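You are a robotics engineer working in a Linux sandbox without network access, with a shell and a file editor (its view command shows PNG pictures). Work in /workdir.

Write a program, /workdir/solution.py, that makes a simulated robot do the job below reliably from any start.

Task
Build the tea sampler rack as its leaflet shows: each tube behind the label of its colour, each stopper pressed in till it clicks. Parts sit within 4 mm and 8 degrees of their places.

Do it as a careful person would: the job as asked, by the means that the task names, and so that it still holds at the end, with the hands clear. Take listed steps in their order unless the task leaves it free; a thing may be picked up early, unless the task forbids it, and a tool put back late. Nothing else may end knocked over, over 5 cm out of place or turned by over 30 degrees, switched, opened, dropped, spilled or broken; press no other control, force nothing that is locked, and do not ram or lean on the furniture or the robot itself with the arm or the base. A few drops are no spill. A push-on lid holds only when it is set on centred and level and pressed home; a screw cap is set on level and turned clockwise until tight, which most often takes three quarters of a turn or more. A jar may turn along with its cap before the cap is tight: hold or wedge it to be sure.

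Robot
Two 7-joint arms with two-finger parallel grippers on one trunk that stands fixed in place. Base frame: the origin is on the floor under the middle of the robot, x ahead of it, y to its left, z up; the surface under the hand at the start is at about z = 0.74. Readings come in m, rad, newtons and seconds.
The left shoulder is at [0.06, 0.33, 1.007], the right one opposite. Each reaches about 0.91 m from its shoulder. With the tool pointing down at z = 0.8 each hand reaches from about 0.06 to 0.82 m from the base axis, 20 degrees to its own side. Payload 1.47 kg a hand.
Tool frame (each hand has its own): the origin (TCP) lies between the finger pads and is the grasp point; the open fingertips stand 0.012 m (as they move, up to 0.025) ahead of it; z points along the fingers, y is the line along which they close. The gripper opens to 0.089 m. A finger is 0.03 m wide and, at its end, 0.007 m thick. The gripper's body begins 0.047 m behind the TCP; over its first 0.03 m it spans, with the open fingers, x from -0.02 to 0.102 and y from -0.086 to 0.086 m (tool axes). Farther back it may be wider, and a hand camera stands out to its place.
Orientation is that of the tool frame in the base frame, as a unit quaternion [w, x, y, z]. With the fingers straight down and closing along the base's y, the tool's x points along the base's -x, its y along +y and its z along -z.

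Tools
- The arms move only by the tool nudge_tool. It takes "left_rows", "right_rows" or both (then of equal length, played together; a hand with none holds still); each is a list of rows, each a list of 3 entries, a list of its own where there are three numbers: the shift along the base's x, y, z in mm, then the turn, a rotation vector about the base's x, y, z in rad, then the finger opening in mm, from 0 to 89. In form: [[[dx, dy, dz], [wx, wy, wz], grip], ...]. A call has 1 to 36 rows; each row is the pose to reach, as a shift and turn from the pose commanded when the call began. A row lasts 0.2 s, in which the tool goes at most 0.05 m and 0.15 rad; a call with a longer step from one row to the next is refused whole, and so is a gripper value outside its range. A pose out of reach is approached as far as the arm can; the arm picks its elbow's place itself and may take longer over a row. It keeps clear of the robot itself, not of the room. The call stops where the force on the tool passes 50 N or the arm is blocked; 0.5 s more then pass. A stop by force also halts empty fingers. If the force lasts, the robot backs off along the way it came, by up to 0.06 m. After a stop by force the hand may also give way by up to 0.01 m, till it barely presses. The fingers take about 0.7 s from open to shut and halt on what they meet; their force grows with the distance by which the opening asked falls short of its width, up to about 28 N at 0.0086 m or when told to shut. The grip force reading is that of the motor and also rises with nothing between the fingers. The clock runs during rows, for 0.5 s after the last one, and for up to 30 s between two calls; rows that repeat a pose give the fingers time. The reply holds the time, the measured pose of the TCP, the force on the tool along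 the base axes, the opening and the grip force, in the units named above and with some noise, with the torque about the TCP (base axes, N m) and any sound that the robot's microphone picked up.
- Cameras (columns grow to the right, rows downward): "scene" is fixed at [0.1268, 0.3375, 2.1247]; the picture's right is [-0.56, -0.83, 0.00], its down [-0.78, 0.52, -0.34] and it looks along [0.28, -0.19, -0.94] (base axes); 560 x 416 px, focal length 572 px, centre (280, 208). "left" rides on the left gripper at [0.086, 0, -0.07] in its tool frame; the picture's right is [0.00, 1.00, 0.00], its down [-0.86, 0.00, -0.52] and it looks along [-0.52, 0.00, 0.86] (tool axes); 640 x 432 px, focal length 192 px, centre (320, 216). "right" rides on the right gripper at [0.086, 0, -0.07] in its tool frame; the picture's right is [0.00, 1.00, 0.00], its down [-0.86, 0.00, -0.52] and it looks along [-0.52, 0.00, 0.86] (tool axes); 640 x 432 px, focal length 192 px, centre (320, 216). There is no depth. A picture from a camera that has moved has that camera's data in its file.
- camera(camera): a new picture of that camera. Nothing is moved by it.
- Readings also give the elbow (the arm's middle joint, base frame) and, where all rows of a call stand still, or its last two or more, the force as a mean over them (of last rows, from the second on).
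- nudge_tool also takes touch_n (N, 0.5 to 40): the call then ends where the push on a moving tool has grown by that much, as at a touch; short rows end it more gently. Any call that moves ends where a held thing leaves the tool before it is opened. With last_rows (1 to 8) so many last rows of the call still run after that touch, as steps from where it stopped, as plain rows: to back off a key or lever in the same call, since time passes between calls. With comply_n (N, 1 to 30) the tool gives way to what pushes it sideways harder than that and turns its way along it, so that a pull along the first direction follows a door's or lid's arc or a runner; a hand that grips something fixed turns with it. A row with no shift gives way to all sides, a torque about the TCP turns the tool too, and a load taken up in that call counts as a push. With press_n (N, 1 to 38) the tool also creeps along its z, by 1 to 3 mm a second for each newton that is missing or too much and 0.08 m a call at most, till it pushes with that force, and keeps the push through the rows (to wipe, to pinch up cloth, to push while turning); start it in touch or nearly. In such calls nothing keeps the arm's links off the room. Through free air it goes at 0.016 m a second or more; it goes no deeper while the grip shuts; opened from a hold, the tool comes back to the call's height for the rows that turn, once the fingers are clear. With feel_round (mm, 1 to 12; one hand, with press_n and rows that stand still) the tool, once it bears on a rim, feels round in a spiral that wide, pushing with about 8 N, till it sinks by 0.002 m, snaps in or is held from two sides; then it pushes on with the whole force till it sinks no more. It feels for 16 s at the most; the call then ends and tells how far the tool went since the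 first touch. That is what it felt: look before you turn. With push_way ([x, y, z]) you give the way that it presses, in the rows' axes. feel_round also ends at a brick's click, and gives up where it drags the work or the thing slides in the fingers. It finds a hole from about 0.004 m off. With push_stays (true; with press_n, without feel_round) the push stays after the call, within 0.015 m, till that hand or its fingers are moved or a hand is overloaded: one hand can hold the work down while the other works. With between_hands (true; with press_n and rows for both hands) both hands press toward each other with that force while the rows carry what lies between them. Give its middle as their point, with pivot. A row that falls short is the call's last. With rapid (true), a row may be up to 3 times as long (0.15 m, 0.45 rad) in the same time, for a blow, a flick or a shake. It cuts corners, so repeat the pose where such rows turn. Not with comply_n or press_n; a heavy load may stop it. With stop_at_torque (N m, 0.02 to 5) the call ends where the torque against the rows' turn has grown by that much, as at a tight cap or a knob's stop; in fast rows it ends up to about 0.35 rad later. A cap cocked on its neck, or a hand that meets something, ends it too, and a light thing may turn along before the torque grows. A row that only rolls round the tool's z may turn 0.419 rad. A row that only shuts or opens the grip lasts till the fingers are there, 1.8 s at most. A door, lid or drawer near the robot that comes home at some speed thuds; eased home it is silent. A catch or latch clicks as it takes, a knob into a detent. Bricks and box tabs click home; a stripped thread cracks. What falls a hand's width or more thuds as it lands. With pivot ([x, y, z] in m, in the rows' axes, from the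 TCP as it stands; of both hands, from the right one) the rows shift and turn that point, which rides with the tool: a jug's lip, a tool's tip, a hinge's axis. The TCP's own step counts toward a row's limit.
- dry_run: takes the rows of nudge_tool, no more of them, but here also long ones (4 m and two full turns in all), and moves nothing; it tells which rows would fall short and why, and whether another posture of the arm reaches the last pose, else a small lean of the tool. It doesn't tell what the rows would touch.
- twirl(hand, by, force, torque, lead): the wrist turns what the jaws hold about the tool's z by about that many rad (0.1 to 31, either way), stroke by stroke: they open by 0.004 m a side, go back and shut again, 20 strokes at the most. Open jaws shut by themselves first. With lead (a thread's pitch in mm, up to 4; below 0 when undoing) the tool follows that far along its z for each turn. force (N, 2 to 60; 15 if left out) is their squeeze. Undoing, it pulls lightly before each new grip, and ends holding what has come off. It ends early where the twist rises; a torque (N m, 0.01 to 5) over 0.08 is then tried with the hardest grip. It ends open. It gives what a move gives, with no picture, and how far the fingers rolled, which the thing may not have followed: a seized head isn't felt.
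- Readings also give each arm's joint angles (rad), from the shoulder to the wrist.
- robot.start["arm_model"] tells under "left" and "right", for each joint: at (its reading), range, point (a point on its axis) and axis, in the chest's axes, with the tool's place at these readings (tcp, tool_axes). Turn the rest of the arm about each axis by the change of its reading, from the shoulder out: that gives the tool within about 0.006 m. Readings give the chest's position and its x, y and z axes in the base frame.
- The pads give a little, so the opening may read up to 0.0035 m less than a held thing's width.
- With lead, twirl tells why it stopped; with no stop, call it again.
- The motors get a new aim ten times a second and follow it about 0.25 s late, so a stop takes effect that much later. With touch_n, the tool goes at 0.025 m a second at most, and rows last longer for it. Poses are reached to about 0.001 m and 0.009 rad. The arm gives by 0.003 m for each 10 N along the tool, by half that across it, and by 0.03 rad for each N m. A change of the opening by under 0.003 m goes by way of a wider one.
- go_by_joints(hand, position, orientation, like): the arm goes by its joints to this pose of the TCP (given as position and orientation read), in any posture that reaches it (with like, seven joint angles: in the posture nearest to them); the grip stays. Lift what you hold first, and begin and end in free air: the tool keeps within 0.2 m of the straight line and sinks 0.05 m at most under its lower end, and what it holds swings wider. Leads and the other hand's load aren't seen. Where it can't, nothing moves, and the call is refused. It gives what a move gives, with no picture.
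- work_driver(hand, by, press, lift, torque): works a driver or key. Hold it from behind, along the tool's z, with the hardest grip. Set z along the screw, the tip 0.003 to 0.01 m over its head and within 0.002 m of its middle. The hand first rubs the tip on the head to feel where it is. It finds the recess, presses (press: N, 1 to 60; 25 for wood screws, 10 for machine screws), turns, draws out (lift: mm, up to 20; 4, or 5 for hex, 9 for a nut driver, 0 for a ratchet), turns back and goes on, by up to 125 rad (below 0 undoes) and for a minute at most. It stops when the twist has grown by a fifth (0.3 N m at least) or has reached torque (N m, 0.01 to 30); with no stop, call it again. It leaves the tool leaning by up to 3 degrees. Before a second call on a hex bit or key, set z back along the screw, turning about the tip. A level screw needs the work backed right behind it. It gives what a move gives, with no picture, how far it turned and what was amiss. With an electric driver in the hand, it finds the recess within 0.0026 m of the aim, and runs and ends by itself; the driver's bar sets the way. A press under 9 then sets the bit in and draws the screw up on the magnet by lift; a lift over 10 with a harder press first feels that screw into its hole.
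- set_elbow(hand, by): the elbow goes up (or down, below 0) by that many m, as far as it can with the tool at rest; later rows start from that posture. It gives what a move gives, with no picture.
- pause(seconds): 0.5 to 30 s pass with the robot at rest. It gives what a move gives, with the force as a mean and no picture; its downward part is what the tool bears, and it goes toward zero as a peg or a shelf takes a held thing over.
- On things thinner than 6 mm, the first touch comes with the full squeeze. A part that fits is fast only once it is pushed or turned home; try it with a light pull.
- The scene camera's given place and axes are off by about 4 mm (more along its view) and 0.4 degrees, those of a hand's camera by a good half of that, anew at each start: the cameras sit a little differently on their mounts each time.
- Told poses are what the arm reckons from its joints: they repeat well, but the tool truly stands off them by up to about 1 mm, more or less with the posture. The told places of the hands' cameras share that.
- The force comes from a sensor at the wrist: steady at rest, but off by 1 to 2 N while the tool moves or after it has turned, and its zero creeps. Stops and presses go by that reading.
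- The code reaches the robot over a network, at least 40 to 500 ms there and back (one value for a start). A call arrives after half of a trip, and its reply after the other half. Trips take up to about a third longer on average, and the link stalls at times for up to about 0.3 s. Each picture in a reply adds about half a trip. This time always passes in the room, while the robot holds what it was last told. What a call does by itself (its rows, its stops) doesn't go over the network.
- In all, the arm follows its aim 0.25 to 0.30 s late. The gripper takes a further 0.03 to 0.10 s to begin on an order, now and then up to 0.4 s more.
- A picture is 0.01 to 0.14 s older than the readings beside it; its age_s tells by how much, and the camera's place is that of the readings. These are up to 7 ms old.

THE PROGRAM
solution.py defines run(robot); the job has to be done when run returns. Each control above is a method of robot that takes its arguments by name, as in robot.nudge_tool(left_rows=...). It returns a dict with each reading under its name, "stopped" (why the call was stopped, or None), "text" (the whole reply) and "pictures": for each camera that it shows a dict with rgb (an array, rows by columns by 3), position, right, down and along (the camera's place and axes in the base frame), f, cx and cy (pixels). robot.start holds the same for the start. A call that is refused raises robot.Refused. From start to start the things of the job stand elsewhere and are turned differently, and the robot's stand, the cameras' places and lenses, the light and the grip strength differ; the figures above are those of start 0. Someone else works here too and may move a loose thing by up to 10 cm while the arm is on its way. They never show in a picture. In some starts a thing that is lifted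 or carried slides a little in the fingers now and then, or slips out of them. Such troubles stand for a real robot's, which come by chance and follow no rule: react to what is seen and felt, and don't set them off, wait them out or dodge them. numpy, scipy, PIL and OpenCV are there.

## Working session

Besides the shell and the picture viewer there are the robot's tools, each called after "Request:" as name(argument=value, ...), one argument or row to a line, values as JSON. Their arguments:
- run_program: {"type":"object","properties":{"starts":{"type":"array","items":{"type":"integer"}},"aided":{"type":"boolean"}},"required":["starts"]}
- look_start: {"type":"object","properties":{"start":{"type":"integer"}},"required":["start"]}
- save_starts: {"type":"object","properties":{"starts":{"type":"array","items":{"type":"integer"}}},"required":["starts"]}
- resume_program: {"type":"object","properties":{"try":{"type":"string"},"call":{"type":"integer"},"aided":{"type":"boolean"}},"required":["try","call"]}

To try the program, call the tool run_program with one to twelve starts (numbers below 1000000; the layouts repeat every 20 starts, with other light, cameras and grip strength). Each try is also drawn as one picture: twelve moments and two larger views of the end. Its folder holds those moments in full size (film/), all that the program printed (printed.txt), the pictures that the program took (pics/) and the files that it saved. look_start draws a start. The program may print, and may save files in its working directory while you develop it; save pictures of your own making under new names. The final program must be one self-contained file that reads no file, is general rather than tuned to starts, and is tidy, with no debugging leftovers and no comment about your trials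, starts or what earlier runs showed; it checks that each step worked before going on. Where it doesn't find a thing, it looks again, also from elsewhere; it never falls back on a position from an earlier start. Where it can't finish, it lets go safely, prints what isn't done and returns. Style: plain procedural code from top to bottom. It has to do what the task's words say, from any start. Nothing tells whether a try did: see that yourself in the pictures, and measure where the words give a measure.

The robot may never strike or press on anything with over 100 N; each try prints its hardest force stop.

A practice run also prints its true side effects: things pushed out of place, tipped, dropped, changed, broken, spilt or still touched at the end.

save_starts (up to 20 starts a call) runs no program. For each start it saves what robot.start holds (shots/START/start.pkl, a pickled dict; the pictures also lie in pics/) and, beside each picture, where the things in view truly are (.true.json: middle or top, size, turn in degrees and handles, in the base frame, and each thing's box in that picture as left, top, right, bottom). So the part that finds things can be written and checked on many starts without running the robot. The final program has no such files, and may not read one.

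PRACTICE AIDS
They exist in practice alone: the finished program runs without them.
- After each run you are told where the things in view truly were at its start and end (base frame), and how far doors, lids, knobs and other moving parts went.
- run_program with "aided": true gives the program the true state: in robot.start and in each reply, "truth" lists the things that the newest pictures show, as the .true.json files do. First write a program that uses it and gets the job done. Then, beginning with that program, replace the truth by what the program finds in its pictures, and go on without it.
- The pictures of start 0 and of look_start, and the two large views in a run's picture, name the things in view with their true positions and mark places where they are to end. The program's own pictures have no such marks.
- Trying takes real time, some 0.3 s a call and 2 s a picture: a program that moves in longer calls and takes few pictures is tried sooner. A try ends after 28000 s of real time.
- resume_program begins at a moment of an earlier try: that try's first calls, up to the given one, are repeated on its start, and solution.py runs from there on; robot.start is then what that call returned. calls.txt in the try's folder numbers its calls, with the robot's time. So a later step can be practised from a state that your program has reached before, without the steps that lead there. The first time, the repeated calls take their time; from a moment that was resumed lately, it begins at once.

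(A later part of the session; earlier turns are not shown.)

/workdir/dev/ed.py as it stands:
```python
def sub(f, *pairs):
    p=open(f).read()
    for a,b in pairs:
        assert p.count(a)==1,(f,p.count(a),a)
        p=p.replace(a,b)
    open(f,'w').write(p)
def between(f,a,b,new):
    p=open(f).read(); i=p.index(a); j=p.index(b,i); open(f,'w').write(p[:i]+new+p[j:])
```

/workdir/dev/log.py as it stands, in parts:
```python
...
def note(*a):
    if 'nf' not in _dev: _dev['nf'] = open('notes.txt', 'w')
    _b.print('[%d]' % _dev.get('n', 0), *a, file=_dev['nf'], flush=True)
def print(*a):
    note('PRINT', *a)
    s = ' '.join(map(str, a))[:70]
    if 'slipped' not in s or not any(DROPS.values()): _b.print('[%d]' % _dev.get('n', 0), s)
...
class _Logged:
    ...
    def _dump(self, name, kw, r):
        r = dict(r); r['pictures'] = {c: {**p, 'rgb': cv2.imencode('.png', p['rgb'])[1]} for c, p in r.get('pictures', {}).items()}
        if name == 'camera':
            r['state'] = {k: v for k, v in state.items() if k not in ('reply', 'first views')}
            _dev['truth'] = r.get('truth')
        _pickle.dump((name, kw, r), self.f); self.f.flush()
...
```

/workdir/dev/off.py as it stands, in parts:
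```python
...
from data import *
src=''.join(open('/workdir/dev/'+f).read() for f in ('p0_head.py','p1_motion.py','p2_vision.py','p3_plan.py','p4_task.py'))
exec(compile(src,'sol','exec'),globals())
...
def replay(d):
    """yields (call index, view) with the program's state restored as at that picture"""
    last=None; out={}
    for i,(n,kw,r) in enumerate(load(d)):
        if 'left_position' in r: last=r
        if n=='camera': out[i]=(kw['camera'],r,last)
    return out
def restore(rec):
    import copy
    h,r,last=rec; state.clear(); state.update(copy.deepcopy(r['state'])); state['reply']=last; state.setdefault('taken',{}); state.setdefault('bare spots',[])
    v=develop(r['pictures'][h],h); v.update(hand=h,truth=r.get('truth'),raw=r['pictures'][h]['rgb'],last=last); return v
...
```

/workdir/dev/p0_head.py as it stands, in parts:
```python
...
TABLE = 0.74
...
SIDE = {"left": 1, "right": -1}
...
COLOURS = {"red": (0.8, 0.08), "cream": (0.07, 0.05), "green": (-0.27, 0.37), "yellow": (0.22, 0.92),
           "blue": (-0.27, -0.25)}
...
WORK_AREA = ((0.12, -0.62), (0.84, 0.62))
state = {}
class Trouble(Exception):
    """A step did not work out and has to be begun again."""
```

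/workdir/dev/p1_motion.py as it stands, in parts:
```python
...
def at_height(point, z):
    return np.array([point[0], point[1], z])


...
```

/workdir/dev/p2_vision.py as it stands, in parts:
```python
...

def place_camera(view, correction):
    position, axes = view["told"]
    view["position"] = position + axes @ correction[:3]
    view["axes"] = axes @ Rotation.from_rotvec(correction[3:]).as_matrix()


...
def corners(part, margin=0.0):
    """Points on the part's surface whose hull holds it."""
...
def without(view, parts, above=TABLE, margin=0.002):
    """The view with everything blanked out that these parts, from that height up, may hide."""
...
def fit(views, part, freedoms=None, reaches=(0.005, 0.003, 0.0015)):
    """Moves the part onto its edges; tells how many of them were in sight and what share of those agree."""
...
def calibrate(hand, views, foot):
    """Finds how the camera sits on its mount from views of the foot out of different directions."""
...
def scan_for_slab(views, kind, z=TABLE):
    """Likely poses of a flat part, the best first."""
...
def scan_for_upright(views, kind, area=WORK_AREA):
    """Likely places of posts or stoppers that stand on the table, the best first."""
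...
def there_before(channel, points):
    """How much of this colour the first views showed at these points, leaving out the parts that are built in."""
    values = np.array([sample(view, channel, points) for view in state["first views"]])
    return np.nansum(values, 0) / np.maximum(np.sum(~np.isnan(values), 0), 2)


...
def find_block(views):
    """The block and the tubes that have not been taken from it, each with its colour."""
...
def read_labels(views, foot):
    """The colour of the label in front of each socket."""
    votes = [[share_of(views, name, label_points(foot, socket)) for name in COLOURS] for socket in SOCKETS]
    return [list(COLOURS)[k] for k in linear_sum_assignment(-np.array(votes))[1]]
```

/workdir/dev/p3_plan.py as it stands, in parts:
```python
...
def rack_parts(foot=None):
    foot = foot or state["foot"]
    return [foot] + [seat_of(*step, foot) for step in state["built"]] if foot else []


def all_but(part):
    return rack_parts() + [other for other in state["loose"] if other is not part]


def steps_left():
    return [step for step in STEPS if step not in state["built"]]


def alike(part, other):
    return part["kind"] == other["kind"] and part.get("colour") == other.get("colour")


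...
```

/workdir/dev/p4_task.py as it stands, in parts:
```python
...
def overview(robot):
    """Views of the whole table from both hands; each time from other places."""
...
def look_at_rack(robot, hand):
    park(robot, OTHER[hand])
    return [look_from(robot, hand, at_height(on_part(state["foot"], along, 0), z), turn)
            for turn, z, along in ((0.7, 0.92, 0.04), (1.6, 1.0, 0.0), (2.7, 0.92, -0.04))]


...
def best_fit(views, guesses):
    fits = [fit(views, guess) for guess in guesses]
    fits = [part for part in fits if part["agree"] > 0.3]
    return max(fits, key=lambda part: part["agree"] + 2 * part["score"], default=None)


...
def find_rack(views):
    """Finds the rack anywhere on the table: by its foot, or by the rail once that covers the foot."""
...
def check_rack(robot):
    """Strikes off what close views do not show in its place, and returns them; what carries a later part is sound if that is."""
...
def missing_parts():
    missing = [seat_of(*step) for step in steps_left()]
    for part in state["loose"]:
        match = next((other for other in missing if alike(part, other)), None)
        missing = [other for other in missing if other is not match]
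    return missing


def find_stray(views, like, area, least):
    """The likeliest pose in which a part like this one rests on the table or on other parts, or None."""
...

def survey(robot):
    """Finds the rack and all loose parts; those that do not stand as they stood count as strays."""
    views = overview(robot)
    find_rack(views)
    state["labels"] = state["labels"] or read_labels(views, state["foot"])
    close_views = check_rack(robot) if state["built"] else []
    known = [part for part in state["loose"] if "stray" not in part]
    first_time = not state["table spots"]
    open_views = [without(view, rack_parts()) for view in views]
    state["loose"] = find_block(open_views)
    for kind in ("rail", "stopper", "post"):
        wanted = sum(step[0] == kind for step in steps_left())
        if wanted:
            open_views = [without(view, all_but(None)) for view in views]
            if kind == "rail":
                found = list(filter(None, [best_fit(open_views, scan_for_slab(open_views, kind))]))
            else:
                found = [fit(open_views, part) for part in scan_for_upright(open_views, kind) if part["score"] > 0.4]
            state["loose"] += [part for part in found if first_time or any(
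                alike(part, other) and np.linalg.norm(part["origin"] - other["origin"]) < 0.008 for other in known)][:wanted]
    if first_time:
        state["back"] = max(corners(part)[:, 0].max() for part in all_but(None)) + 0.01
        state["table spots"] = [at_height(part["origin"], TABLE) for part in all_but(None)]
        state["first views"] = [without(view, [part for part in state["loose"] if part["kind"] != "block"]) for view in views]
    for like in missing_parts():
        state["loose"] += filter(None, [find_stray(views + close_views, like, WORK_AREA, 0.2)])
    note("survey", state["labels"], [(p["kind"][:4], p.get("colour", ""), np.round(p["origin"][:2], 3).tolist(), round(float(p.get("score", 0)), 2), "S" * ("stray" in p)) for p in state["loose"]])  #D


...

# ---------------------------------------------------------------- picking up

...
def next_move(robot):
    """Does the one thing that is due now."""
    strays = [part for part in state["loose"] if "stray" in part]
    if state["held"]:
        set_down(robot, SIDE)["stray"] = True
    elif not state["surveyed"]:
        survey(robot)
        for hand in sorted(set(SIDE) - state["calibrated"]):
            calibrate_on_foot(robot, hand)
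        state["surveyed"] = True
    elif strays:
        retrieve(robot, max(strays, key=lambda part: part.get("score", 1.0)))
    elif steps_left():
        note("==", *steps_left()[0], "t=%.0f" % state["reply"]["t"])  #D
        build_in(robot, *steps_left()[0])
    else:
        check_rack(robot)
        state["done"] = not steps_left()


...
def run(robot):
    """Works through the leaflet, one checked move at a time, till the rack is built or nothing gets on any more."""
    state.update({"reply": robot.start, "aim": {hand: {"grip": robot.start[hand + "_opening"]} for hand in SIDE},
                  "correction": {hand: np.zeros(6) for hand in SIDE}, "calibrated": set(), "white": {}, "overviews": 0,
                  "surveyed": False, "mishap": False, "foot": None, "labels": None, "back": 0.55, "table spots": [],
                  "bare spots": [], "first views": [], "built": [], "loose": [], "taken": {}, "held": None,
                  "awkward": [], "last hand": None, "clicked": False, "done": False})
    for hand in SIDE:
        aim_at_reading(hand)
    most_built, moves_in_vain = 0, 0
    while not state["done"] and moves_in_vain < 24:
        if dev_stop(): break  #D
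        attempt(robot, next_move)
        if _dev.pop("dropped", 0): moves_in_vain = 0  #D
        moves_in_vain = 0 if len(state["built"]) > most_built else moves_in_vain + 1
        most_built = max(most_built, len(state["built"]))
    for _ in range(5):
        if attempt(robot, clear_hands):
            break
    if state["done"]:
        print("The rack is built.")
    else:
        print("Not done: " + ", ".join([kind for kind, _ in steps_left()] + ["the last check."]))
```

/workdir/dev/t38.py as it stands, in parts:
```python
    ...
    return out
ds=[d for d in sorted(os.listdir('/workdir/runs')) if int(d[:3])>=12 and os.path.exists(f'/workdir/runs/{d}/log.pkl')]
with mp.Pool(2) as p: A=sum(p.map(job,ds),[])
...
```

View /workdir/tmp/m.png

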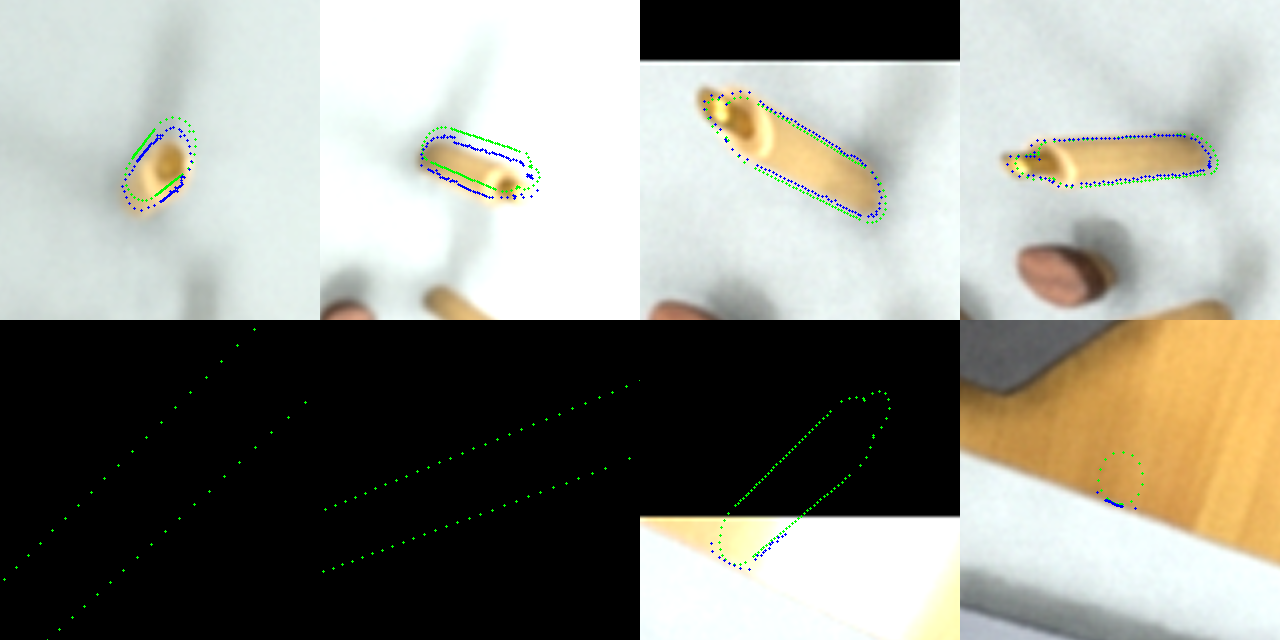

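```bash
cd /workdir/dev && python3 - <<'EOF'
from ed import *
between('p4_task.py','def survey(robot):','# ---------------------------------------------------------------- picking up','''def find_standing(views, known=None):
    """Takes for the loose parts those that stand on the table as they should; if some are known, only those."""
    state["loose"] = find_block([without(view, rack_parts()) for view in views])
    for kind in ("rail", "stopper", "post"):
        wanted = sum(step[0] == kind for step in steps_left())
        if wanted:
            open_views = [without(view, all_but(None)) for view in views]
            if kind == "rail":
                found = list(filter(None, [best_fit(open_views, scan_for_slab(open_views, kind))]))
            else:
                found = [fit(open_views, part) for part in scan_for_upright(open_views, kind) if part["score"] > 0.4]
            state["background"] = [without(view, found) for view in state["background"]]
            state["loose"] += [part for part in found if known is None or any(
                alike(part, other) and np.linalg.norm(part["origin"] - other["origin"]) < 0.008 for other in known)][:wanted]
    state["background"] = [without(view, [part for part in state["loose"] if "hole" in part]) for view in state["background"]]


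def calibrate_on_foot(robot, hand):
    """Corrects this hand's camera, and the foot's place, by close views of the foot; returns those."""
    views = look_at_rack(robot, hand)
    foot = fit(views, state["foot"])
    if foot["agree"] < 0.15:
        raise Trouble("the rack's foot is not where it was")
    state["foot"] = calibrate(hand, views, foot)
    note("calibrated", hand, np.round(1000 * state["correction"][hand], 1), "agree %.2f" % fit(views, state["foot"])["agree"])  #D
    return views


def first_survey(robot):
    """Finds the foot and the loose parts: roughly, to keep clear of them, and again once the cameras are corrected."""
    views = overview(robot)
    find_rack(views)
    find_standing(views)
    state["back"] = max(corners(part)[:, 0].max() for part in all_but(None)) + 0.01
    close_views = [view for hand in SIDE for view in calibrate_on_foot(robot, hand)]
    for view in views:
        place_camera(view, state["correction"][view["hand"]])
    state["labels"] = read_labels(views + close_views, state["foot"])
    state["background"] = views
    find_standing(views + close_views)
    state["back"] = max(corners(part)[:, 0].max() for part in all_but(None)) + 0.01
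    state["table spots"] = [at_height(part["origin"], TABLE) for part in all_but(None)]
    state["surveyed"] = not missing_parts()
    note("survey", state["labels"], [(p["kind"][:4], p.get("colour", ""), np.round(p["origin"][:2], 3).tolist(), round(float(p.get("score", 0)), 2), "S" * ("stray" in p)) for p in state["loose"]])  #D


def survey(robot):
    """Finds the rack and all loose parts anew; those that do not stand as they stood count as strays."""
    views = overview(robot)
    find_rack(views)
    close_views = check_rack(robot) if state["built"] else []
    find_standing(views, [part for part in state["loose"] if "stray" not in part])
    for like in missing_parts():
        state["loose"] += filter(None, [find_stray(views + close_views, like, WORK_AREA, 0.2)])
    state["surveyed"] = True
    note("survey", state["labels"], [(p["kind"][:4], p.get("colour", ""), np.round(p["origin"][:2], 3).tolist(), round(float(p.get("score", 0)), 2), "S" * ("stray" in p)) for p in state["loose"]])  #D


''')
sub('p4_task.py',
('''    elif not state["surveyed"]:
        survey(robot)
        for hand in sorted(set(SIDE) - state["calibrated"]):
            calibrate_on_foot(robot, hand)
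        state["surveyed"] = True
''','''    elif not state["labels"]:
        first_survey(robot)
    elif not state["surveyed"]:
        survey(robot)
'''),
('"calibrated": set(), ',''),('"first views": []','"background": []'))
sub('p2_vision.py',('''for view in state["first views"]])''','''for view in state["background"]])'''),
('''"""How much of this colour the first views showed at these points, leaving out the parts that are built in."""''','''"""How much of this colour the first views showed at these points, with the kit's small parts left out."""'''))
sub('log.py',("'first views'","'background'"))
sub('off.py',("state.setdefault('taken',{})","state.setdefault('background',[]); state.setdefault('taken',{})"))
EOF
cat > t40.py <<'EOF'
# first survey: margins between real parts and ghosts, far uncalibrated views against all ten calibrated ones
from off import *
import os,off,time,multiprocessing as mp
off.note=lambda *a:None
def job(d):
    R=replay(d); ix=sorted(R)
    if len(ix)<11 or 'state' not in R[ix[10]][1] or not R[ix[0]][1].get('truth'): return None
    vs=[restore(R[i]) for i in ix[:10]]; restore(R[ix[10]]); state['built']=[]
    T={(t['name'],tuple(t['centre'])) for v in vs for t in v['truth'] or []}
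    if len([t for t in T if t[0].endswith(('post','stopper'))])!=7: return None
    out=[d]
    for mode in (0,1):
        if mode:
            for v in vs: place_camera(v,state['correction'][v['hand']])
        use=vs if mode else vs[:4]; t0=time.time(); find_standing(use); dt=time.time()-t0; loose=state['loose']; row=[]
        err=[min([np.hypot(*(p['origin']-c)[:2]) for n,c in T if n.endswith(p['kind']) and (p['kind']!='tube' or n.startswith(p['colour']))],default=0) for p in loose]
        for kind,before in (('stopper',('block','tube','rail')),('post',('block','tube','rail','stopper'))):
            ov=[without(v,[state['foot']]+[p for p in loose if p['kind'] in before]) for v in use]
            c=scan_for_upright(ov,kind); real=[min(np.hypot(*(p['origin']-c_)[:2]) for n,c_ in T if n.endswith(kind))<0.012 for p in c]
            row+=[min([p['score'] for p,r in zip(c,real) if r]) if sum(real)==(5 if kind=='stopper' else 2) else 0, max([p['score'] for p,r in zip(c,real) if not r],default=0)]
        out.append(row+[1000*max(err),len(loose),dt,min(p['score'] for p in loose if p['kind']=='tube'),read_labels(use,state['foot'])==list(COLOURS)])
    return out
seen=set(); ds=[]
for d in sorted(os.listdir('/workdir/runs'))[::-1]:
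    if int(d[:3])>=12 and os.path.exists(f'/workdir/runs/{d}/log.pkl') and d[4:] not in seen: seen.add(d[4:]); ds.append(d)
with mp.Pool(2) as p: A=[a for a in p.map(job,ds) if a]
pickle.dump(A,open('/workdir/tmp/t40.pkl','wb'))
np.set_printoptions(suppress=True,precision=2,linewidth=150)
for m in (1,2):
    a=np.array([r[m] for r in A],float); print(len(a),'min',a.min(0),'\n   max',a.max(0),'\n   med',np.median(a,0)); print('   margins',np.sort(a[:,0]-a[:,1])[:4],np.sort(a[:,2]-a[:,3])[:4],[A[i][0] for i in np.argsort(a[:,2]-a[:,3])[:3]],[A[i][0] for i in np.argsort(a[:,0]-a[:,1])[:3]])
EOF
time python3 t40.py
```

```text
41 min [ 0.48  0.    0.57  0.    2.03 14.    2.81  0.04  1.  ] 
   max [  0.93   0.44   1.     0.7  350.39  14.     7.59   0.83   1.  ] 
   med [ 0.71  0.    0.9   0.21  4.08 14.    4.7   0.61  1.  ]
   margins [0.34 0.43 0.44 0.45] [-0.03  0.04  0.15  0.27] ['020_start211', '013_start0', '018_start120'] ['014_start16', '013_start13', '016_start113']
41 min [ 0.5   0.    0.72  0.    0.93 14.    5.12  0.49  1.  ] 
   max [ 0.91  0.    0.99  0.33  8.67 14.   16.7   0.86  1.  ] 
   med [ 0.78  0.    0.93  0.    1.78 14.    9.21  0.71  1.  ]
   margins [0.5  0.53 0.53 0.57] [0.42 0.44 0.57 0.58] ['018_start127', '015_start107', '018_start129'] ['014_start9', '018_start129', '015_start109']
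real	8m14.681s
user	15m18.160s
sys	0m22.283s
```

```bash
cd /workdir/dev && cat build.sh && ./build.sh final && wc -l /workdir/solution.py && python3 -m pyflakes /workdir/solution.py 2>&1 | head; awk 'length>130' /workdir/solution.py | wc -l; diff <(cat final_v1.py) /workdir/solution.py
```

```text
#!/bin/sh
cd /workdir/dev
if [ "$1" = final ]; then cat p0_head.py p1_motion.py p2_vision.py p3_plan.py p4_task.py | grep -v '#D$' > ../solution.py
else cat p0_head.py p1_motion.py p2_vision.py p3_plan.py p4_task.py log.py > ../solution.py; fi
python3 -m py_compile ../solution.py && (python3 -m pyflakes ../solution.py 2>/dev/null; wc -l ../solution.py)
1598 ../solution.py
1598 /workdir/solution.py
python3.13: No module named pyflakes
0
633,634c633,634
<     """How much of this colour the first views showed at these points, leaving out the parts that are built in."""
<     values = np.array([sample(view, channel, points) for view in state["first views"]])
---
>     """How much of this colour the first views showed at these points, with the kit's small parts left out."""
>     values = np.array([sample(view, channel, points) for view in state["background"]])
1061,1070c1061,1063
< def survey(robot):
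<     """Finds the rack and all loose parts; those that do not stand as they stood count as strays."""
<     views = overview(robot)
<     find_rack(views)
<     state["labels"] = state["labels"] or read_labels(views, state["foot"])
<     close_views = check_rack(robot) if state["built"] else []
<     known = [part for part in state["loose"] if "stray" not in part]
<     first_time = not state["table spots"]
<     open_views = [without(view, rack_parts()) for view in views]
<     state["loose"] = find_block(open_views)
---
> def find_standing(views, known=None):
>     """Takes for the loose parts those that stand on the table as they should; if some are known, only those."""
>     state["loose"] = find_block([without(view, rack_parts()) for view in views])
1079c1072,1073
<             state["loose"] += [part for part in found if first_time or any(
---
>             state["background"] = [without(view, found) for view in state["background"]]
>             state["loose"] += [part for part in found if known is None or any(
1081,1086c1075
<     if first_time:
<         state["back"] = max(corners(part)[:, 0].max() for part in all_but(None)) + 0.01
<         state["table spots"] = [at_height(part["origin"], TABLE) for part in all_but(None)]
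<         state["first views"] = [without(view, [part for part in state["loose"] if part["kind"] != "block"]) for view in views]
<     for like in missing_parts():
<         state["loose"] += filter(None, [find_stray(views + close_views, like, WORK_AREA, 0.2)])
---
>     state["background"] = [without(view, [part for part in state["loose"] if "hole" in part]) for view in state["background"]]
1090c1079
<     """Corrects this hand's camera, and the foot's place, by close views of the foot."""
---
>     """Corrects this hand's camera, and the foot's place, by close views of the foot; returns those."""
1096,1097c1085,1095
<     state["calibrated"].add(hand)
<     for view in state["first views"]:
---
>     return views
> 
> 
> def first_survey(robot):
>     """Finds the foot and the loose parts: roughly, to keep clear of them, and again once the cameras are corrected."""
>     views = overview(robot)
>     find_rack(views)
>     find_standing(views)
>     state["back"] = max(corners(part)[:, 0].max() for part in all_but(None)) + 0.01
>     close_views = [view for hand in SIDE for view in calibrate_on_foot(robot, hand)]
>     for view in views:
1098a1097,1113
>     state["labels"] = read_labels(views + close_views, state["foot"])
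>     state["background"] = views
>     find_standing(views + close_views)
>     state["back"] = max(corners(part)[:, 0].max() for part in all_but(None)) + 0.01
>     state["table spots"] = [at_height(part["origin"], TABLE) for part in all_but(None)]
>     state["surveyed"] = not missing_parts()
> 
> 
> def survey(robot):
>     """Finds the rack and all loose parts anew; those that do not stand as they stood count as strays."""
>     views = overview(robot)
>     find_rack(views)
>     close_views = check_rack(robot) if state["built"] else []
>     find_standing(views, [part for part in state["loose"] if "stray" not in part])
>     for like in missing_parts():
>         state["loose"] += filter(None, [find_stray(views + close_views, like, WORK_AREA, 0.2)])
>     state["surveyed"] = True
1527a1543,1544
>     elif not state["labels"]:
>         first_survey(robot)
1530,1532d1546
<         for hand in sorted(set(SIDE) - state["calibrated"]):
<             calibrate_on_foot(robot, hand)
<         state["surveyed"] = True
1567c1581
<                   "correction": {hand: np.zeros(6) for hand in SIDE}, "calibrated": set(), "white": {}, "overviews": 0,
---
>                   "correction": {hand: np.zeros(6) for hand in SIDE}, "white": {}, "overviews": 0,
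1569c1583
<                   "bare spots": [], "first views": [], "built": [], "loose": [], "taken": {}, "held": None,
---
>                   "bare spots": [], "background": [], "built": [], "loose": [], "taken": {}, "held": None,
```

```bash
cd /workdir && cp solution.py dev/final_v2.py && sed -n 1,420p solution.py
```

```text
"""Builds the tea sampler rack: posts, rail, tubes and stoppers, in the leaflet's order."""
from itertools import product

import cv2
import numpy as np
from scipy.optimize import least_squares, linear_sum_assignment
from scipy.spatial.transform import Rotation

TABLE = 0.74
UP = np.array([0.0, 0.0, 1.0])
SIDE = {"left": 1, "right": -1}
OTHER = {"left": "right", "right": "left"}
SHOULDER = {"left": np.array([0.06, 0.33, 1.007]), "right": np.array([0.06, -0.33, 1.007])}

# The kit, in metres. A part's origin is the middle of its underside.
SOCKETS = [(x, 0.0) for x in (-0.084, -0.042, 0.0, 0.042, 0.084)]
POST_HOLES = [(-0.1185, 0.0), (0.1185, 0.0)]
BLOCK_HOLES = [(0.06, 0.028), (0.03, -0.028), (0.0, 0.028), (-0.03, -0.028), (-0.06, 0.028)]
LABEL_OFFSET = -0.029
SIZE = {"foot": (0.270, 0.080, 0.022), "rail": (0.264, 0.042, 0.010), "block": (0.170, 0.106, 0.028),
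        "post": (0.016, 0.016, 0.078), "stopper": (0.028, 0.028, 0.024), "tube": (0.025, 0.025, 0.115)}
HOLES = {"foot": [(*at, 0.01325) for at in SOCKETS] + [(*at, 0.0085) for at in POST_HOLES],
         "rail": [(*at, 0.0135) for at in SOCKETS] + [(*at, 0.0046) for at in POST_HOLES],
         "block": []}
PITS = {**HOLES, "block": [(*at, 0.0135) for at in BLOCK_HOLES]}
# Round parts as cylinders of (from, to, radius, colour), the most telling one first.
ROUND = {"post": [(0.001, 0.063, 0.008, "beech"), (0.063, 0.076, 0.004, "beech")],
         "stopper": [(0.012, 0.0225, 0.0138, "walnut"), (0.002, 0.012, 0.010, "beech")],
         "tube": [(0.002, 0.075, 0.0115, "tea"), (0.075, 0.105, 0.0125, "band")]}
BAND = ROUND["tube"][1]
IN_BLOCK = 0.006
RAIL_STEP = ("rail", (0.0, 0.0))
STEPS = [("post", slot) for slot in POST_HOLES] + [RAIL_STEP] + [(kind, slot) for kind in ("tube", "stopper") for slot in SOCKETS]
# The grasp point and the seat in the rack, as heights over the part's underside and over the table.
GRASP = {"post": 0.060, "rail": 0.026, "tube": 0.106, "stopper": 0.032}
SEAT = {"post": 0.008, "rail": 0.072, "tube": 0.008, "stopper": 0.1125}
# How far a part goes in from where it first meets the rack.
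DEPTH = {"post": 0.014, "rail": 0.014, "tube": 0.074, "stopper": 0.011}
# How far the hand may lean just over the table, and from what tilt a part that is let go still rights itself.
LEAST_LEAN = -0.6
MOST_LEAN = {"post": 1.15, "rail": 0.6, "tube": 1.3, "stopper": 0.9}
RIGHTS_ITSELF = {"post": 0.06, "rail": 0.2, "tube": 0.06, "stopper": 0.3}
# The tilt of a stopper that rests on the rims of its head and its plug.
STOPPER_ON_SIDE = 1.19
# Colours as the logarithms of red to green and of green to blue.
COLOURS = {"red": (0.8, 0.08), "cream": (0.07, 0.05), "green": (-0.27, 0.37), "yellow": (0.22, 0.92),
           "blue": (-0.27, -0.25)}
CRUISE, CARRY = TABLE + 0.15, TABLE + 0.042
# Places of the left hand as (x, y, yaw), mirrored for the right one.
OVERVIEWS = [((0.52, 0.16, 0.3), (0.37, 0.27, 0.3)), ((0.5, 0.22, 0.3), (0.3, 0.17, 0.1)), ((0.46, 0.08, 0.0), (0.32, 0.36, 0.5))]
WORK_AREA = ((0.12, -0.62), (0.84, 0.62))

state = {}


class Trouble(Exception):
    """A step did not work out and has to be begun again."""


# ---------------------------------------------------------------- geometry

def heading(yaw):
    return np.array([np.cos(yaw), np.sin(yaw), 0.0])


def at_height(point, z):
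    return np.array([point[0], point[1], z])


def wrap(angle, period=2 * np.pi):
    return (angle + period / 2) % period - period / 2


def tool_axes(yaw, lean=0.0):
    """Fingers down, camera looking along yaw; a positive lean lifts the camera's side."""
    return Rotation.from_euler("ZY", [yaw, np.pi + lean]).as_matrix()


def fingertip(gap):
    """How far the fingertips stand ahead of the grasp point, with this gap between them."""
    return np.sqrt(0.055 ** 2 - (gap / 2 - 0.009) ** 2) - 0.030


def bearing(hand, point):
    away = point - SHOULDER[hand]
    return np.arctan2(away[1], away[0])


def wrist_turn(hand, point, yaw):
    """The last joint's turn from its stop, where the camera faces the shoulder."""
    return SIDE[hand] * (yaw - bearing(hand, point))


def longest_reach(z):
    return np.sqrt(0.635 ** 2 - (z + 0.247 - SHOULDER["left"][2]) ** 2) + 0.076


def spare_reach(hand, point):
    return longest_reach(point[2]) - np.hypot(*(point - SHOULDER[hand])[:2])


def within_reach(hand, point, spare=0.02):
    short = max(0.0, spare - spare_reach(hand, point))
    return point - short * heading(bearing(hand, point))


# ---------------------------------------------------------------- moving

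def tool_pose(hand):
    reply = state["reply"]
    w, x, y, z = reply[hand + "_orientation"]
    return np.array(reply[hand + "_position"]), Rotation.from_quat([x, y, z, w]).as_matrix()


def opening(hand):
    return state["reply"][hand + "_opening"]


def aim_at_reading(hand):
    """Takes the measured pose for the commanded one, with the yaw counted through full turns by the last joint."""
    point, axes = tool_pose(hand)
    yaw = np.arctan2(-axes[0, 1], axes[1, 1])
    turn = state["reply"][hand + "_joint angles"][6] + np.pi
    yaw += 2 * np.pi * SIDE[hand] * round((turn - wrist_turn(hand, point, yaw)) / (2 * np.pi))
    state["aim"][hand].update(point=point, axes=axes, yaw=yaw, lean=np.arcsin(axes[2, 0]))


def send(robot, hand, poses, **options):
    """One call through poses of (point, yaw, lean); keeps track of the commanded pose."""
    aim = state["aim"][hand]
    rows, frames = [], [aim["axes"]]
    for point, yaw, lean in poses:
        step = Rotation.from_matrix(tool_axes(yaw, lean) @ frames[-1].T).as_rotvec()
        frames.append(Rotation.from_rotvec(step * 0.145 / max(np.linalg.norm(step), 0.145)).as_matrix() @ frames[-1])
        turn = Rotation.from_matrix(frames[-1] @ aim["axes"].T).as_rotvec()
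        rows.append([(1000 * (point - aim["point"])).tolist(), turn.tolist(), float(1000 * aim["grip"])])
    reply = state["reply"] = robot.nudge_tool(**{hand + "_rows": rows}, **options)
    point, axes = tool_pose(hand)
    lag = [np.linalg.norm(point - pose[0]) + 0.1 * np.linalg.norm(axes - frame) for pose, frame in zip(poses, frames[1:])]
    last = int(np.argmin(lag)) if reply["stopped"] else len(poses) - 1
    goal, yaw, lean = poses[last]
    aim.update(point=goal, axes=frames[last + 1], yaw=yaw, lean=lean)
    if "row's line" in (reply["stopped"] or ""):
        aim["point"] = at_height(goal, point[2]) if np.hypot(*(point - goal)[:2]) < 0.003 else point
    elif reply["stopped"]:
        aim.update(point=point, axes=axes)
    return reply


def poses_through(stations, step):
    """Poses along straight lines through stations of (point, yaw, lean), slowing down at each."""
    poses = []
    for first, last in zip(stations, stations[1:]):
        shift, turn, tilt = (b - a for a, b in zip(first, last))
        count = int(np.ceil(max(np.linalg.norm(shift) / step, np.hypot(turn, tilt) / 0.135, 1)))
        shares = np.cumsum([0.5] + [1] * (count - 1) + [0.5]) / count
        poses += [(first[0] + s * shift, first[1] + s * turn, first[2] + s * tilt) for s in shares]
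    return poses


def aimed_pose(hand, rise=0.0):
    aim = state["aim"][hand]
    return aim["point"] + rise * UP, aim["yaw"], aim["lean"]


def follow(robot, hand, poses, **options):
    """Goes through any number of poses, in as many calls as it takes, till one is stopped."""
    while poses:
        _, yaw, lean = aimed_pose(hand)
        count = sum(np.cumprod([np.hypot(y - yaw, l - lean) < 2.9 for _, y, l in poses[:36]]))
        reply = send(robot, hand, poses[:count], **options)
        if reply["stopped"]:
            break
        poses = poses[count:]
    return reply


def travel(robot, hand, stations, step, **options):
    return follow(robot, hand, poses_through([aimed_pose(hand)] + stations, step), **options)


# ---------------------------------------------------------------- pictures

def project(view, points):
    seen = (points - view["position"]) @ view["axes"]
    return view["centre"] + view["f"] * seen[..., :2] / np.maximum(seen[..., 2:], 1e-3)


def pixels_at(view, channel, spots):
    """A channel's values at these pixels; NaN outside the picture and where it is blanked out."""
    flat = np.nan_to_num(spots, nan=-9).astype(np.float32).reshape(-1, 2)
    rows = np.resize(np.vstack([flat, [[0, 0]]]).astype(np.float32), (len(flat) // 1024 + 1, 1024, 2))
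    values, mask = (cv2.remap(view[name], rows, None, cv2.INTER_LINEAR, borderValue=np.nan) for name in (channel, "mask"))
    return (values * mask).ravel()[:len(flat)].reshape(spots.shape[:-1])


def sample(view, channel, points):
    return pixels_at(view, channel, project(view, points))


def mean_seen(values, axis=0):
    seen = ~np.isnan(values)
    return np.where(seen, values, 0).sum(axis) / np.maximum(seen.sum(axis), 1)


def share_of(views, channel, points):
    """A channel's mean over those of these points that are in sight."""
    return mean_seen(np.ravel([sample(view, channel, points) for view in views]))


def place_camera(view, correction):
    position, axes = view["told"]
    view["position"] = position + axes @ correction[:3]
    view["axes"] = axes @ Rotation.from_rotvec(correction[3:]).as_matrix()


def blank_out(view, points):
    if ((points - view["position"]) @ view["axes"][:, 2]).min() > 0.005:
        hull = cv2.convexHull(np.round(np.clip(project(view, points), -5000, 5000)).astype(np.int32))
        cv2.fillConvexPoly(view["mask"], hull, np.nan)


def hide_gripper(view, hand):
    """Blanks out the fingers, their links and the gripper's body along the picture's lower edge."""
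    point, axes = tool_pose(hand)
    half, tip = opening(hand) / 2, fingertip(opening(hand))
    pad = [(half - 0.001, tip + 0.002), (half + 0.010, tip + 0.002), (half - 0.001, tip - 0.048), (half + 0.016, tip - 0.04)]
    link = [(half, tip - 0.04), (half + 0.02, tip - 0.04), (half + 0.046, -0.047), (half + 0.046, -0.065), (0.0, -0.065)]
    for side in (1, -1):
        for shape in (pad, link):
            blank_out(view, point + np.array([(x, side * y, z) for y, z in shape for x in (-0.017, 0.017)]) @ axes.T)
    view["mask"][355:] = np.nan


def plane_grid(low, high, z, step):
    x, y = np.meshgrid(np.arange(low[0], high[0], step), np.arange(low[1], high[1], step))
    return np.stack([x, y, np.full_like(x, z)], -1)


def ramp(values, none, full):
    return np.clip((values - none) / (full - none), 0, 1)


def develop(picture, hand):
    """A view: the camera's place and the picture in colours that make the table plain white."""
    axes = np.column_stack([picture["right"], picture["down"], picture["along"]])
    view = {"hand": hand, "told": (np.array(picture["position"]), axes), "f": picture["f"], "slabs": [],
            "centre": np.array([picture["cx"], picture["cy"]]) - 0.5}
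    place_camera(view, state["correction"][hand])
    rgb = picture["rgb"].astype(np.float32) + 1
    view["mask"] = np.ones(rgb.shape[:2], np.float32)
    hide_gripper(view, hand)
    spots = plane_grid((0.25, -0.45), (0.6, 0.45), TABLE, 0.008).reshape(-1, 3)
    table = np.stack([sample({**view, "raw": channel}, "raw", spots) for channel in cv2.split(rgb)], -1)
    table = table[~np.isnan(table[:, 0])]
    if hand not in state["white"]:
        state["white"][hand] = np.median(table / table[:, 1:2], axis=0)
    table = table / state["white"][hand]
    plain = table[np.ptp(table, axis=1) < 0.08 * table[:, 1], 1]
    rgb /= state["white"][hand] * (np.percentile(plain, 60) if len(plain) > 50 else np.median(rgb))
    red, green, blue = cv2.split(rgb ** 2.2)  # blur shifts no edge in linear light
    view.update(light=green, pale=2 * red - blue, warm=rgb[..., 0] - rgb[..., 2])
    red, green, blue = cv2.split(cv2.GaussianBlur(rgb, (3, 3), 0.7))
    hue, warmth = (green - blue) / np.maximum(red - blue, 0.01), (red - blue) / (red + blue + 0.1)
    view["wood"] = ramp(warmth, 0.06, 0.15)
    tint = (1.04 * green - blue) / np.maximum(red - blue, 0.01)  # the table is greenish; this hue is the same under glare
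    view["walnut"] = ramp(warmth - 0.06 * ramp(green, 0.75, 0.55), 0.02, 0.06) * ramp(tint, 0.15, 0.25) * ramp(tint, 0.52, 0.45)
    view["beech"] = view["wood"] * ramp(tint, 0.45, 0.52) * ramp(tint, 0.81, 0.75)
    view["tea"] = np.maximum(ramp((green - blue) / (green + blue + 0.1), 0.025, 0.06) * ramp(hue, 0.62, 0.75),
                             ramp(green, 0.7, 0.55) * ramp(warmth, 0.015, 0.045) * ramp(warmth, 0.21, 0.17))
    view["shade"] = -np.log(np.clip(green, 0.3, 1.3))
    view["vivid"] = np.minimum(2 * (abs(red - green) + abs(green - blue)) / (red + green + blue), 1)
    for name, (to_green, to_blue) in COLOURS.items():
        miss = (np.log(red / green) - to_green) ** 2 + (np.log(green / blue) - to_blue) ** 2
        view[name] = ramp(np.exp(-miss / (0.02 + 0.1 * (to_green ** 2 + to_blue ** 2))), 0.04, 0.35)
    faintly_warm = ramp(warmth, 0.025, 0.05) * ramp(warmth, 0.22, 0.16)
    view["cream"] = faintly_warm * ramp(abs(hue - 0.5), 0.2, 0.12) * ramp(green, 0.4, 0.55)
    return view


def look(robot, hand):
    return develop(robot.camera(camera=hand)["pictures"][hand], hand)


# ---------------------------------------------------------------- shapes of the parts

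def unit(vectors):
    return vectors / (np.linalg.norm(vectors, axis=-1, keepdims=True) + 1e-12)


def dot(a, b):
    return np.sum(a * b, axis=-1, keepdims=True)


def make_part(kind, origin, yaw=0.0, tilt=0.0):
    return {"kind": kind, "origin": np.array(origin), "axes": Rotation.from_euler("ZY", [yaw, tilt]).as_matrix()}


def on_part(part, x, y, z=0.0):
    return part["origin"] + np.stack(np.broadcast_arrays(x, y, z), -1) @ part["axes"].T


def middle_of(part):
    return on_part(part, 0, 0, SIZE[part["kind"]][2] / 2)


def yaw_of(part):
    return np.arctan2(-part["axes"][0, 1], part["axes"][1, 1])


def distance_to(part, points):
    size = np.array(SIZE[part["kind"]])
    local = abs((points - middle_of(part)) @ part["axes"])
    if part["kind"] in ROUND:
        local, size = np.stack([np.hypot(local[..., 0], local[..., 1]), local[..., 2]], -1), size[1:]
    gaps = local - size / 2
    return np.linalg.norm(np.maximum(gaps, 0), axis=-1) + np.minimum(gaps.max(-1), 0)


def over_ground(points, parts):
    """How far these points are clear of the table and of those parts that are flat; below 0 inside them."""
    gaps = points[..., 2] - TABLE
    for slab in [part for part in parts if part["kind"] in PITS]:
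        local = (points - slab["origin"]) @ slab["axes"]
        in_pit = np.max([radius - np.hypot(local[..., 0] - x, local[..., 1] - y) for x, y, radius in PITS[slab["kind"]]], axis=0)
        in_pit = np.minimum(in_pit, points[..., 2] - TABLE - IN_BLOCK)
        gaps = np.minimum(gaps, np.maximum(distance_to(slab, points), in_pit))
    return gaps


def underside(kind, origins, axes):
    """Points along the lowest line of round parts at these poses."""
    down = unit(axes[..., 2:] * axes - UP)
    return np.stack([origins + height * axes + radius * down for low, high, radius, _ in ROUND[kind]
                     for height in np.linspace(low, high, 4)], -2)


def crosses(eye, points, origin, axis, cylinder):
    """Where along each line of sight (0 at the eye, 1 at its point) it enters the cylinder; inf if it misses."""
    low, high, radius, _ = cylinder
    start, sight = eye - origin, points - eye
    level, climb = dot(start, axis), dot(sight, axis) + 1e-12
    start, sight = start - level * axis, sight - climb * axis
    nearest = -dot(start, sight) / (dot(sight, sight) + 1e-12)
    miss = start + nearest * sight
    inside = radius ** 2 - dot(miss, miss)
    half = np.sqrt(np.maximum(inside, 0) / (dot(sight, sight) + 1e-12))
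    ends = (low - level) / climb, (high - level) / climb
    enter, leave = np.maximum(nearest - half, np.minimum(*ends)), np.minimum(nearest + half, np.maximum(*ends))
    return np.where((inside > 0) & (enter < leave), enter, np.inf)[..., 0]


def hides(slab, eye, points):
    """Whether a flat part lies between the eye and these points."""
    half = np.array(SIZE[slab["kind"]]) / 2
    start, sight = (eye - middle_of(slab)) @ slab["axes"], (points - eye) @ slab["axes"] + 1e-12
    ends = (half - start) / sight, (-half - start) / sight
    return np.minimum(*ends).max(-1) < np.minimum(np.maximum(*ends).min(-1), 1)


def round_outline(eye, kind, origin, axis, cylinder, spacing):
    """Points on the outline of one cylinder of round parts and their outward normals; NaN where another covers it."""
    low, high, radius, colour = cylinder
    origin, axis = origin[..., None, :], axis[..., None, :]
    level = dot(eye - origin, axis)
    toward = eye - origin - level * axis
    front = unit(toward)
    aside = np.cross(axis, front)
    graze = np.arccos(np.minimum(radius / np.sqrt(dot(toward, toward) + 1e-12), 1))
    arc = np.linspace(-0.85, 0.85, int(2.7 * radius / spacing) + 2)[:, None]
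    heights = np.linspace(low + 0.002, high - 0.002, int((high - low) / spacing) + 1)[:, None]
    strokes = [(side * graze, heights, 0) for side in (1, -1)]
    for height, end in ((low, -1), (high, 1)):
        shows_face = (end * (level - height) > 0) & (colour != "band")
        strokes.append((np.where(shows_face, np.pi + arc * (np.pi - graze), arc * graze), height, end))
    points, normals = [], []
    for angle, height, end in strokes:
        outward = np.cos(angle) * front + np.sin(angle) * aside
        points.append(origin + height * axis + radius * outward)
        normal = unit(np.cross(np.cross(axis, outward) if end else axis, points[-1] - eye))
        normals.append(normal * np.sign(dot(normal, end * axis if end else outward)))
    points, normals = np.concatenate(points, -2), np.concatenate(normals, -2)
    for other in ROUND[kind]:
        if other != cylinder and colour != "band":
            normals[np.isfinite(crosses(eye, points + 0.001 * normals, origin, axis, other))] = np.nan
    return points, normals


def slab_outline(eye, part):
    """Points on the rims of a flat part's upper face and their normals, which point off that face."""
    length, width, height = SIZE[part["kind"]]
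    spots, offs = [], []
    for x, y, radius in HOLES[part["kind"]]:
        for angle in np.linspace(0, 2 * np.pi, int(radius / 0.0006), endpoint=False):
            spots.append(np.array([x, y, height]) + radius * heading(angle))
            offs.append(-heading(angle))
    size = np.array([length, width])
    for across, side in product((0, 1) if part["kind"] != "foot" else (), (1, -1)):
        off, along = side * np.eye(3)[across], np.eye(3)[1 - across]
        if part["kind"] == "rail" and (eye - part["origin"]) @ part["axes"] @ off > size[across] / 2 + 0.01:
            continue  # this side's face would pass for the upper face
        for shift in np.arange(0.0045, size[1 - across] - 0.004, (0.003, 0.005)[across]) - size[1 - across] / 2:
            spots.append(off * size[across] / 2 + shift * along + height * UP)
            offs.append(off)
    points, off = on_part(part, *np.transpose(spots)), np.array(offs) @ part["axes"].T
    normals = unit(np.cross(np.cross(part["axes"][:, 2], off), points - eye))
    return points, normals * np.sign(dot(normals, off))


def outline(view, part):
    if part["kind"] in HOLES:
        return slab_outline(view["position"], part)
    strokes = [round_outline(view["position"], part["kind"], part["origin"], part["axes"][:, 2], cylinder, 0.002)
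               for cylinder in ROUND[part["kind"]]]
    return tuple(np.concatenate(stroke) for stroke in zip(*strokes))


def corners(part, margin=0.0):
    """Points on the part's surface whose hull holds it."""
    length, width, height = SIZE[part["kind"]]
```

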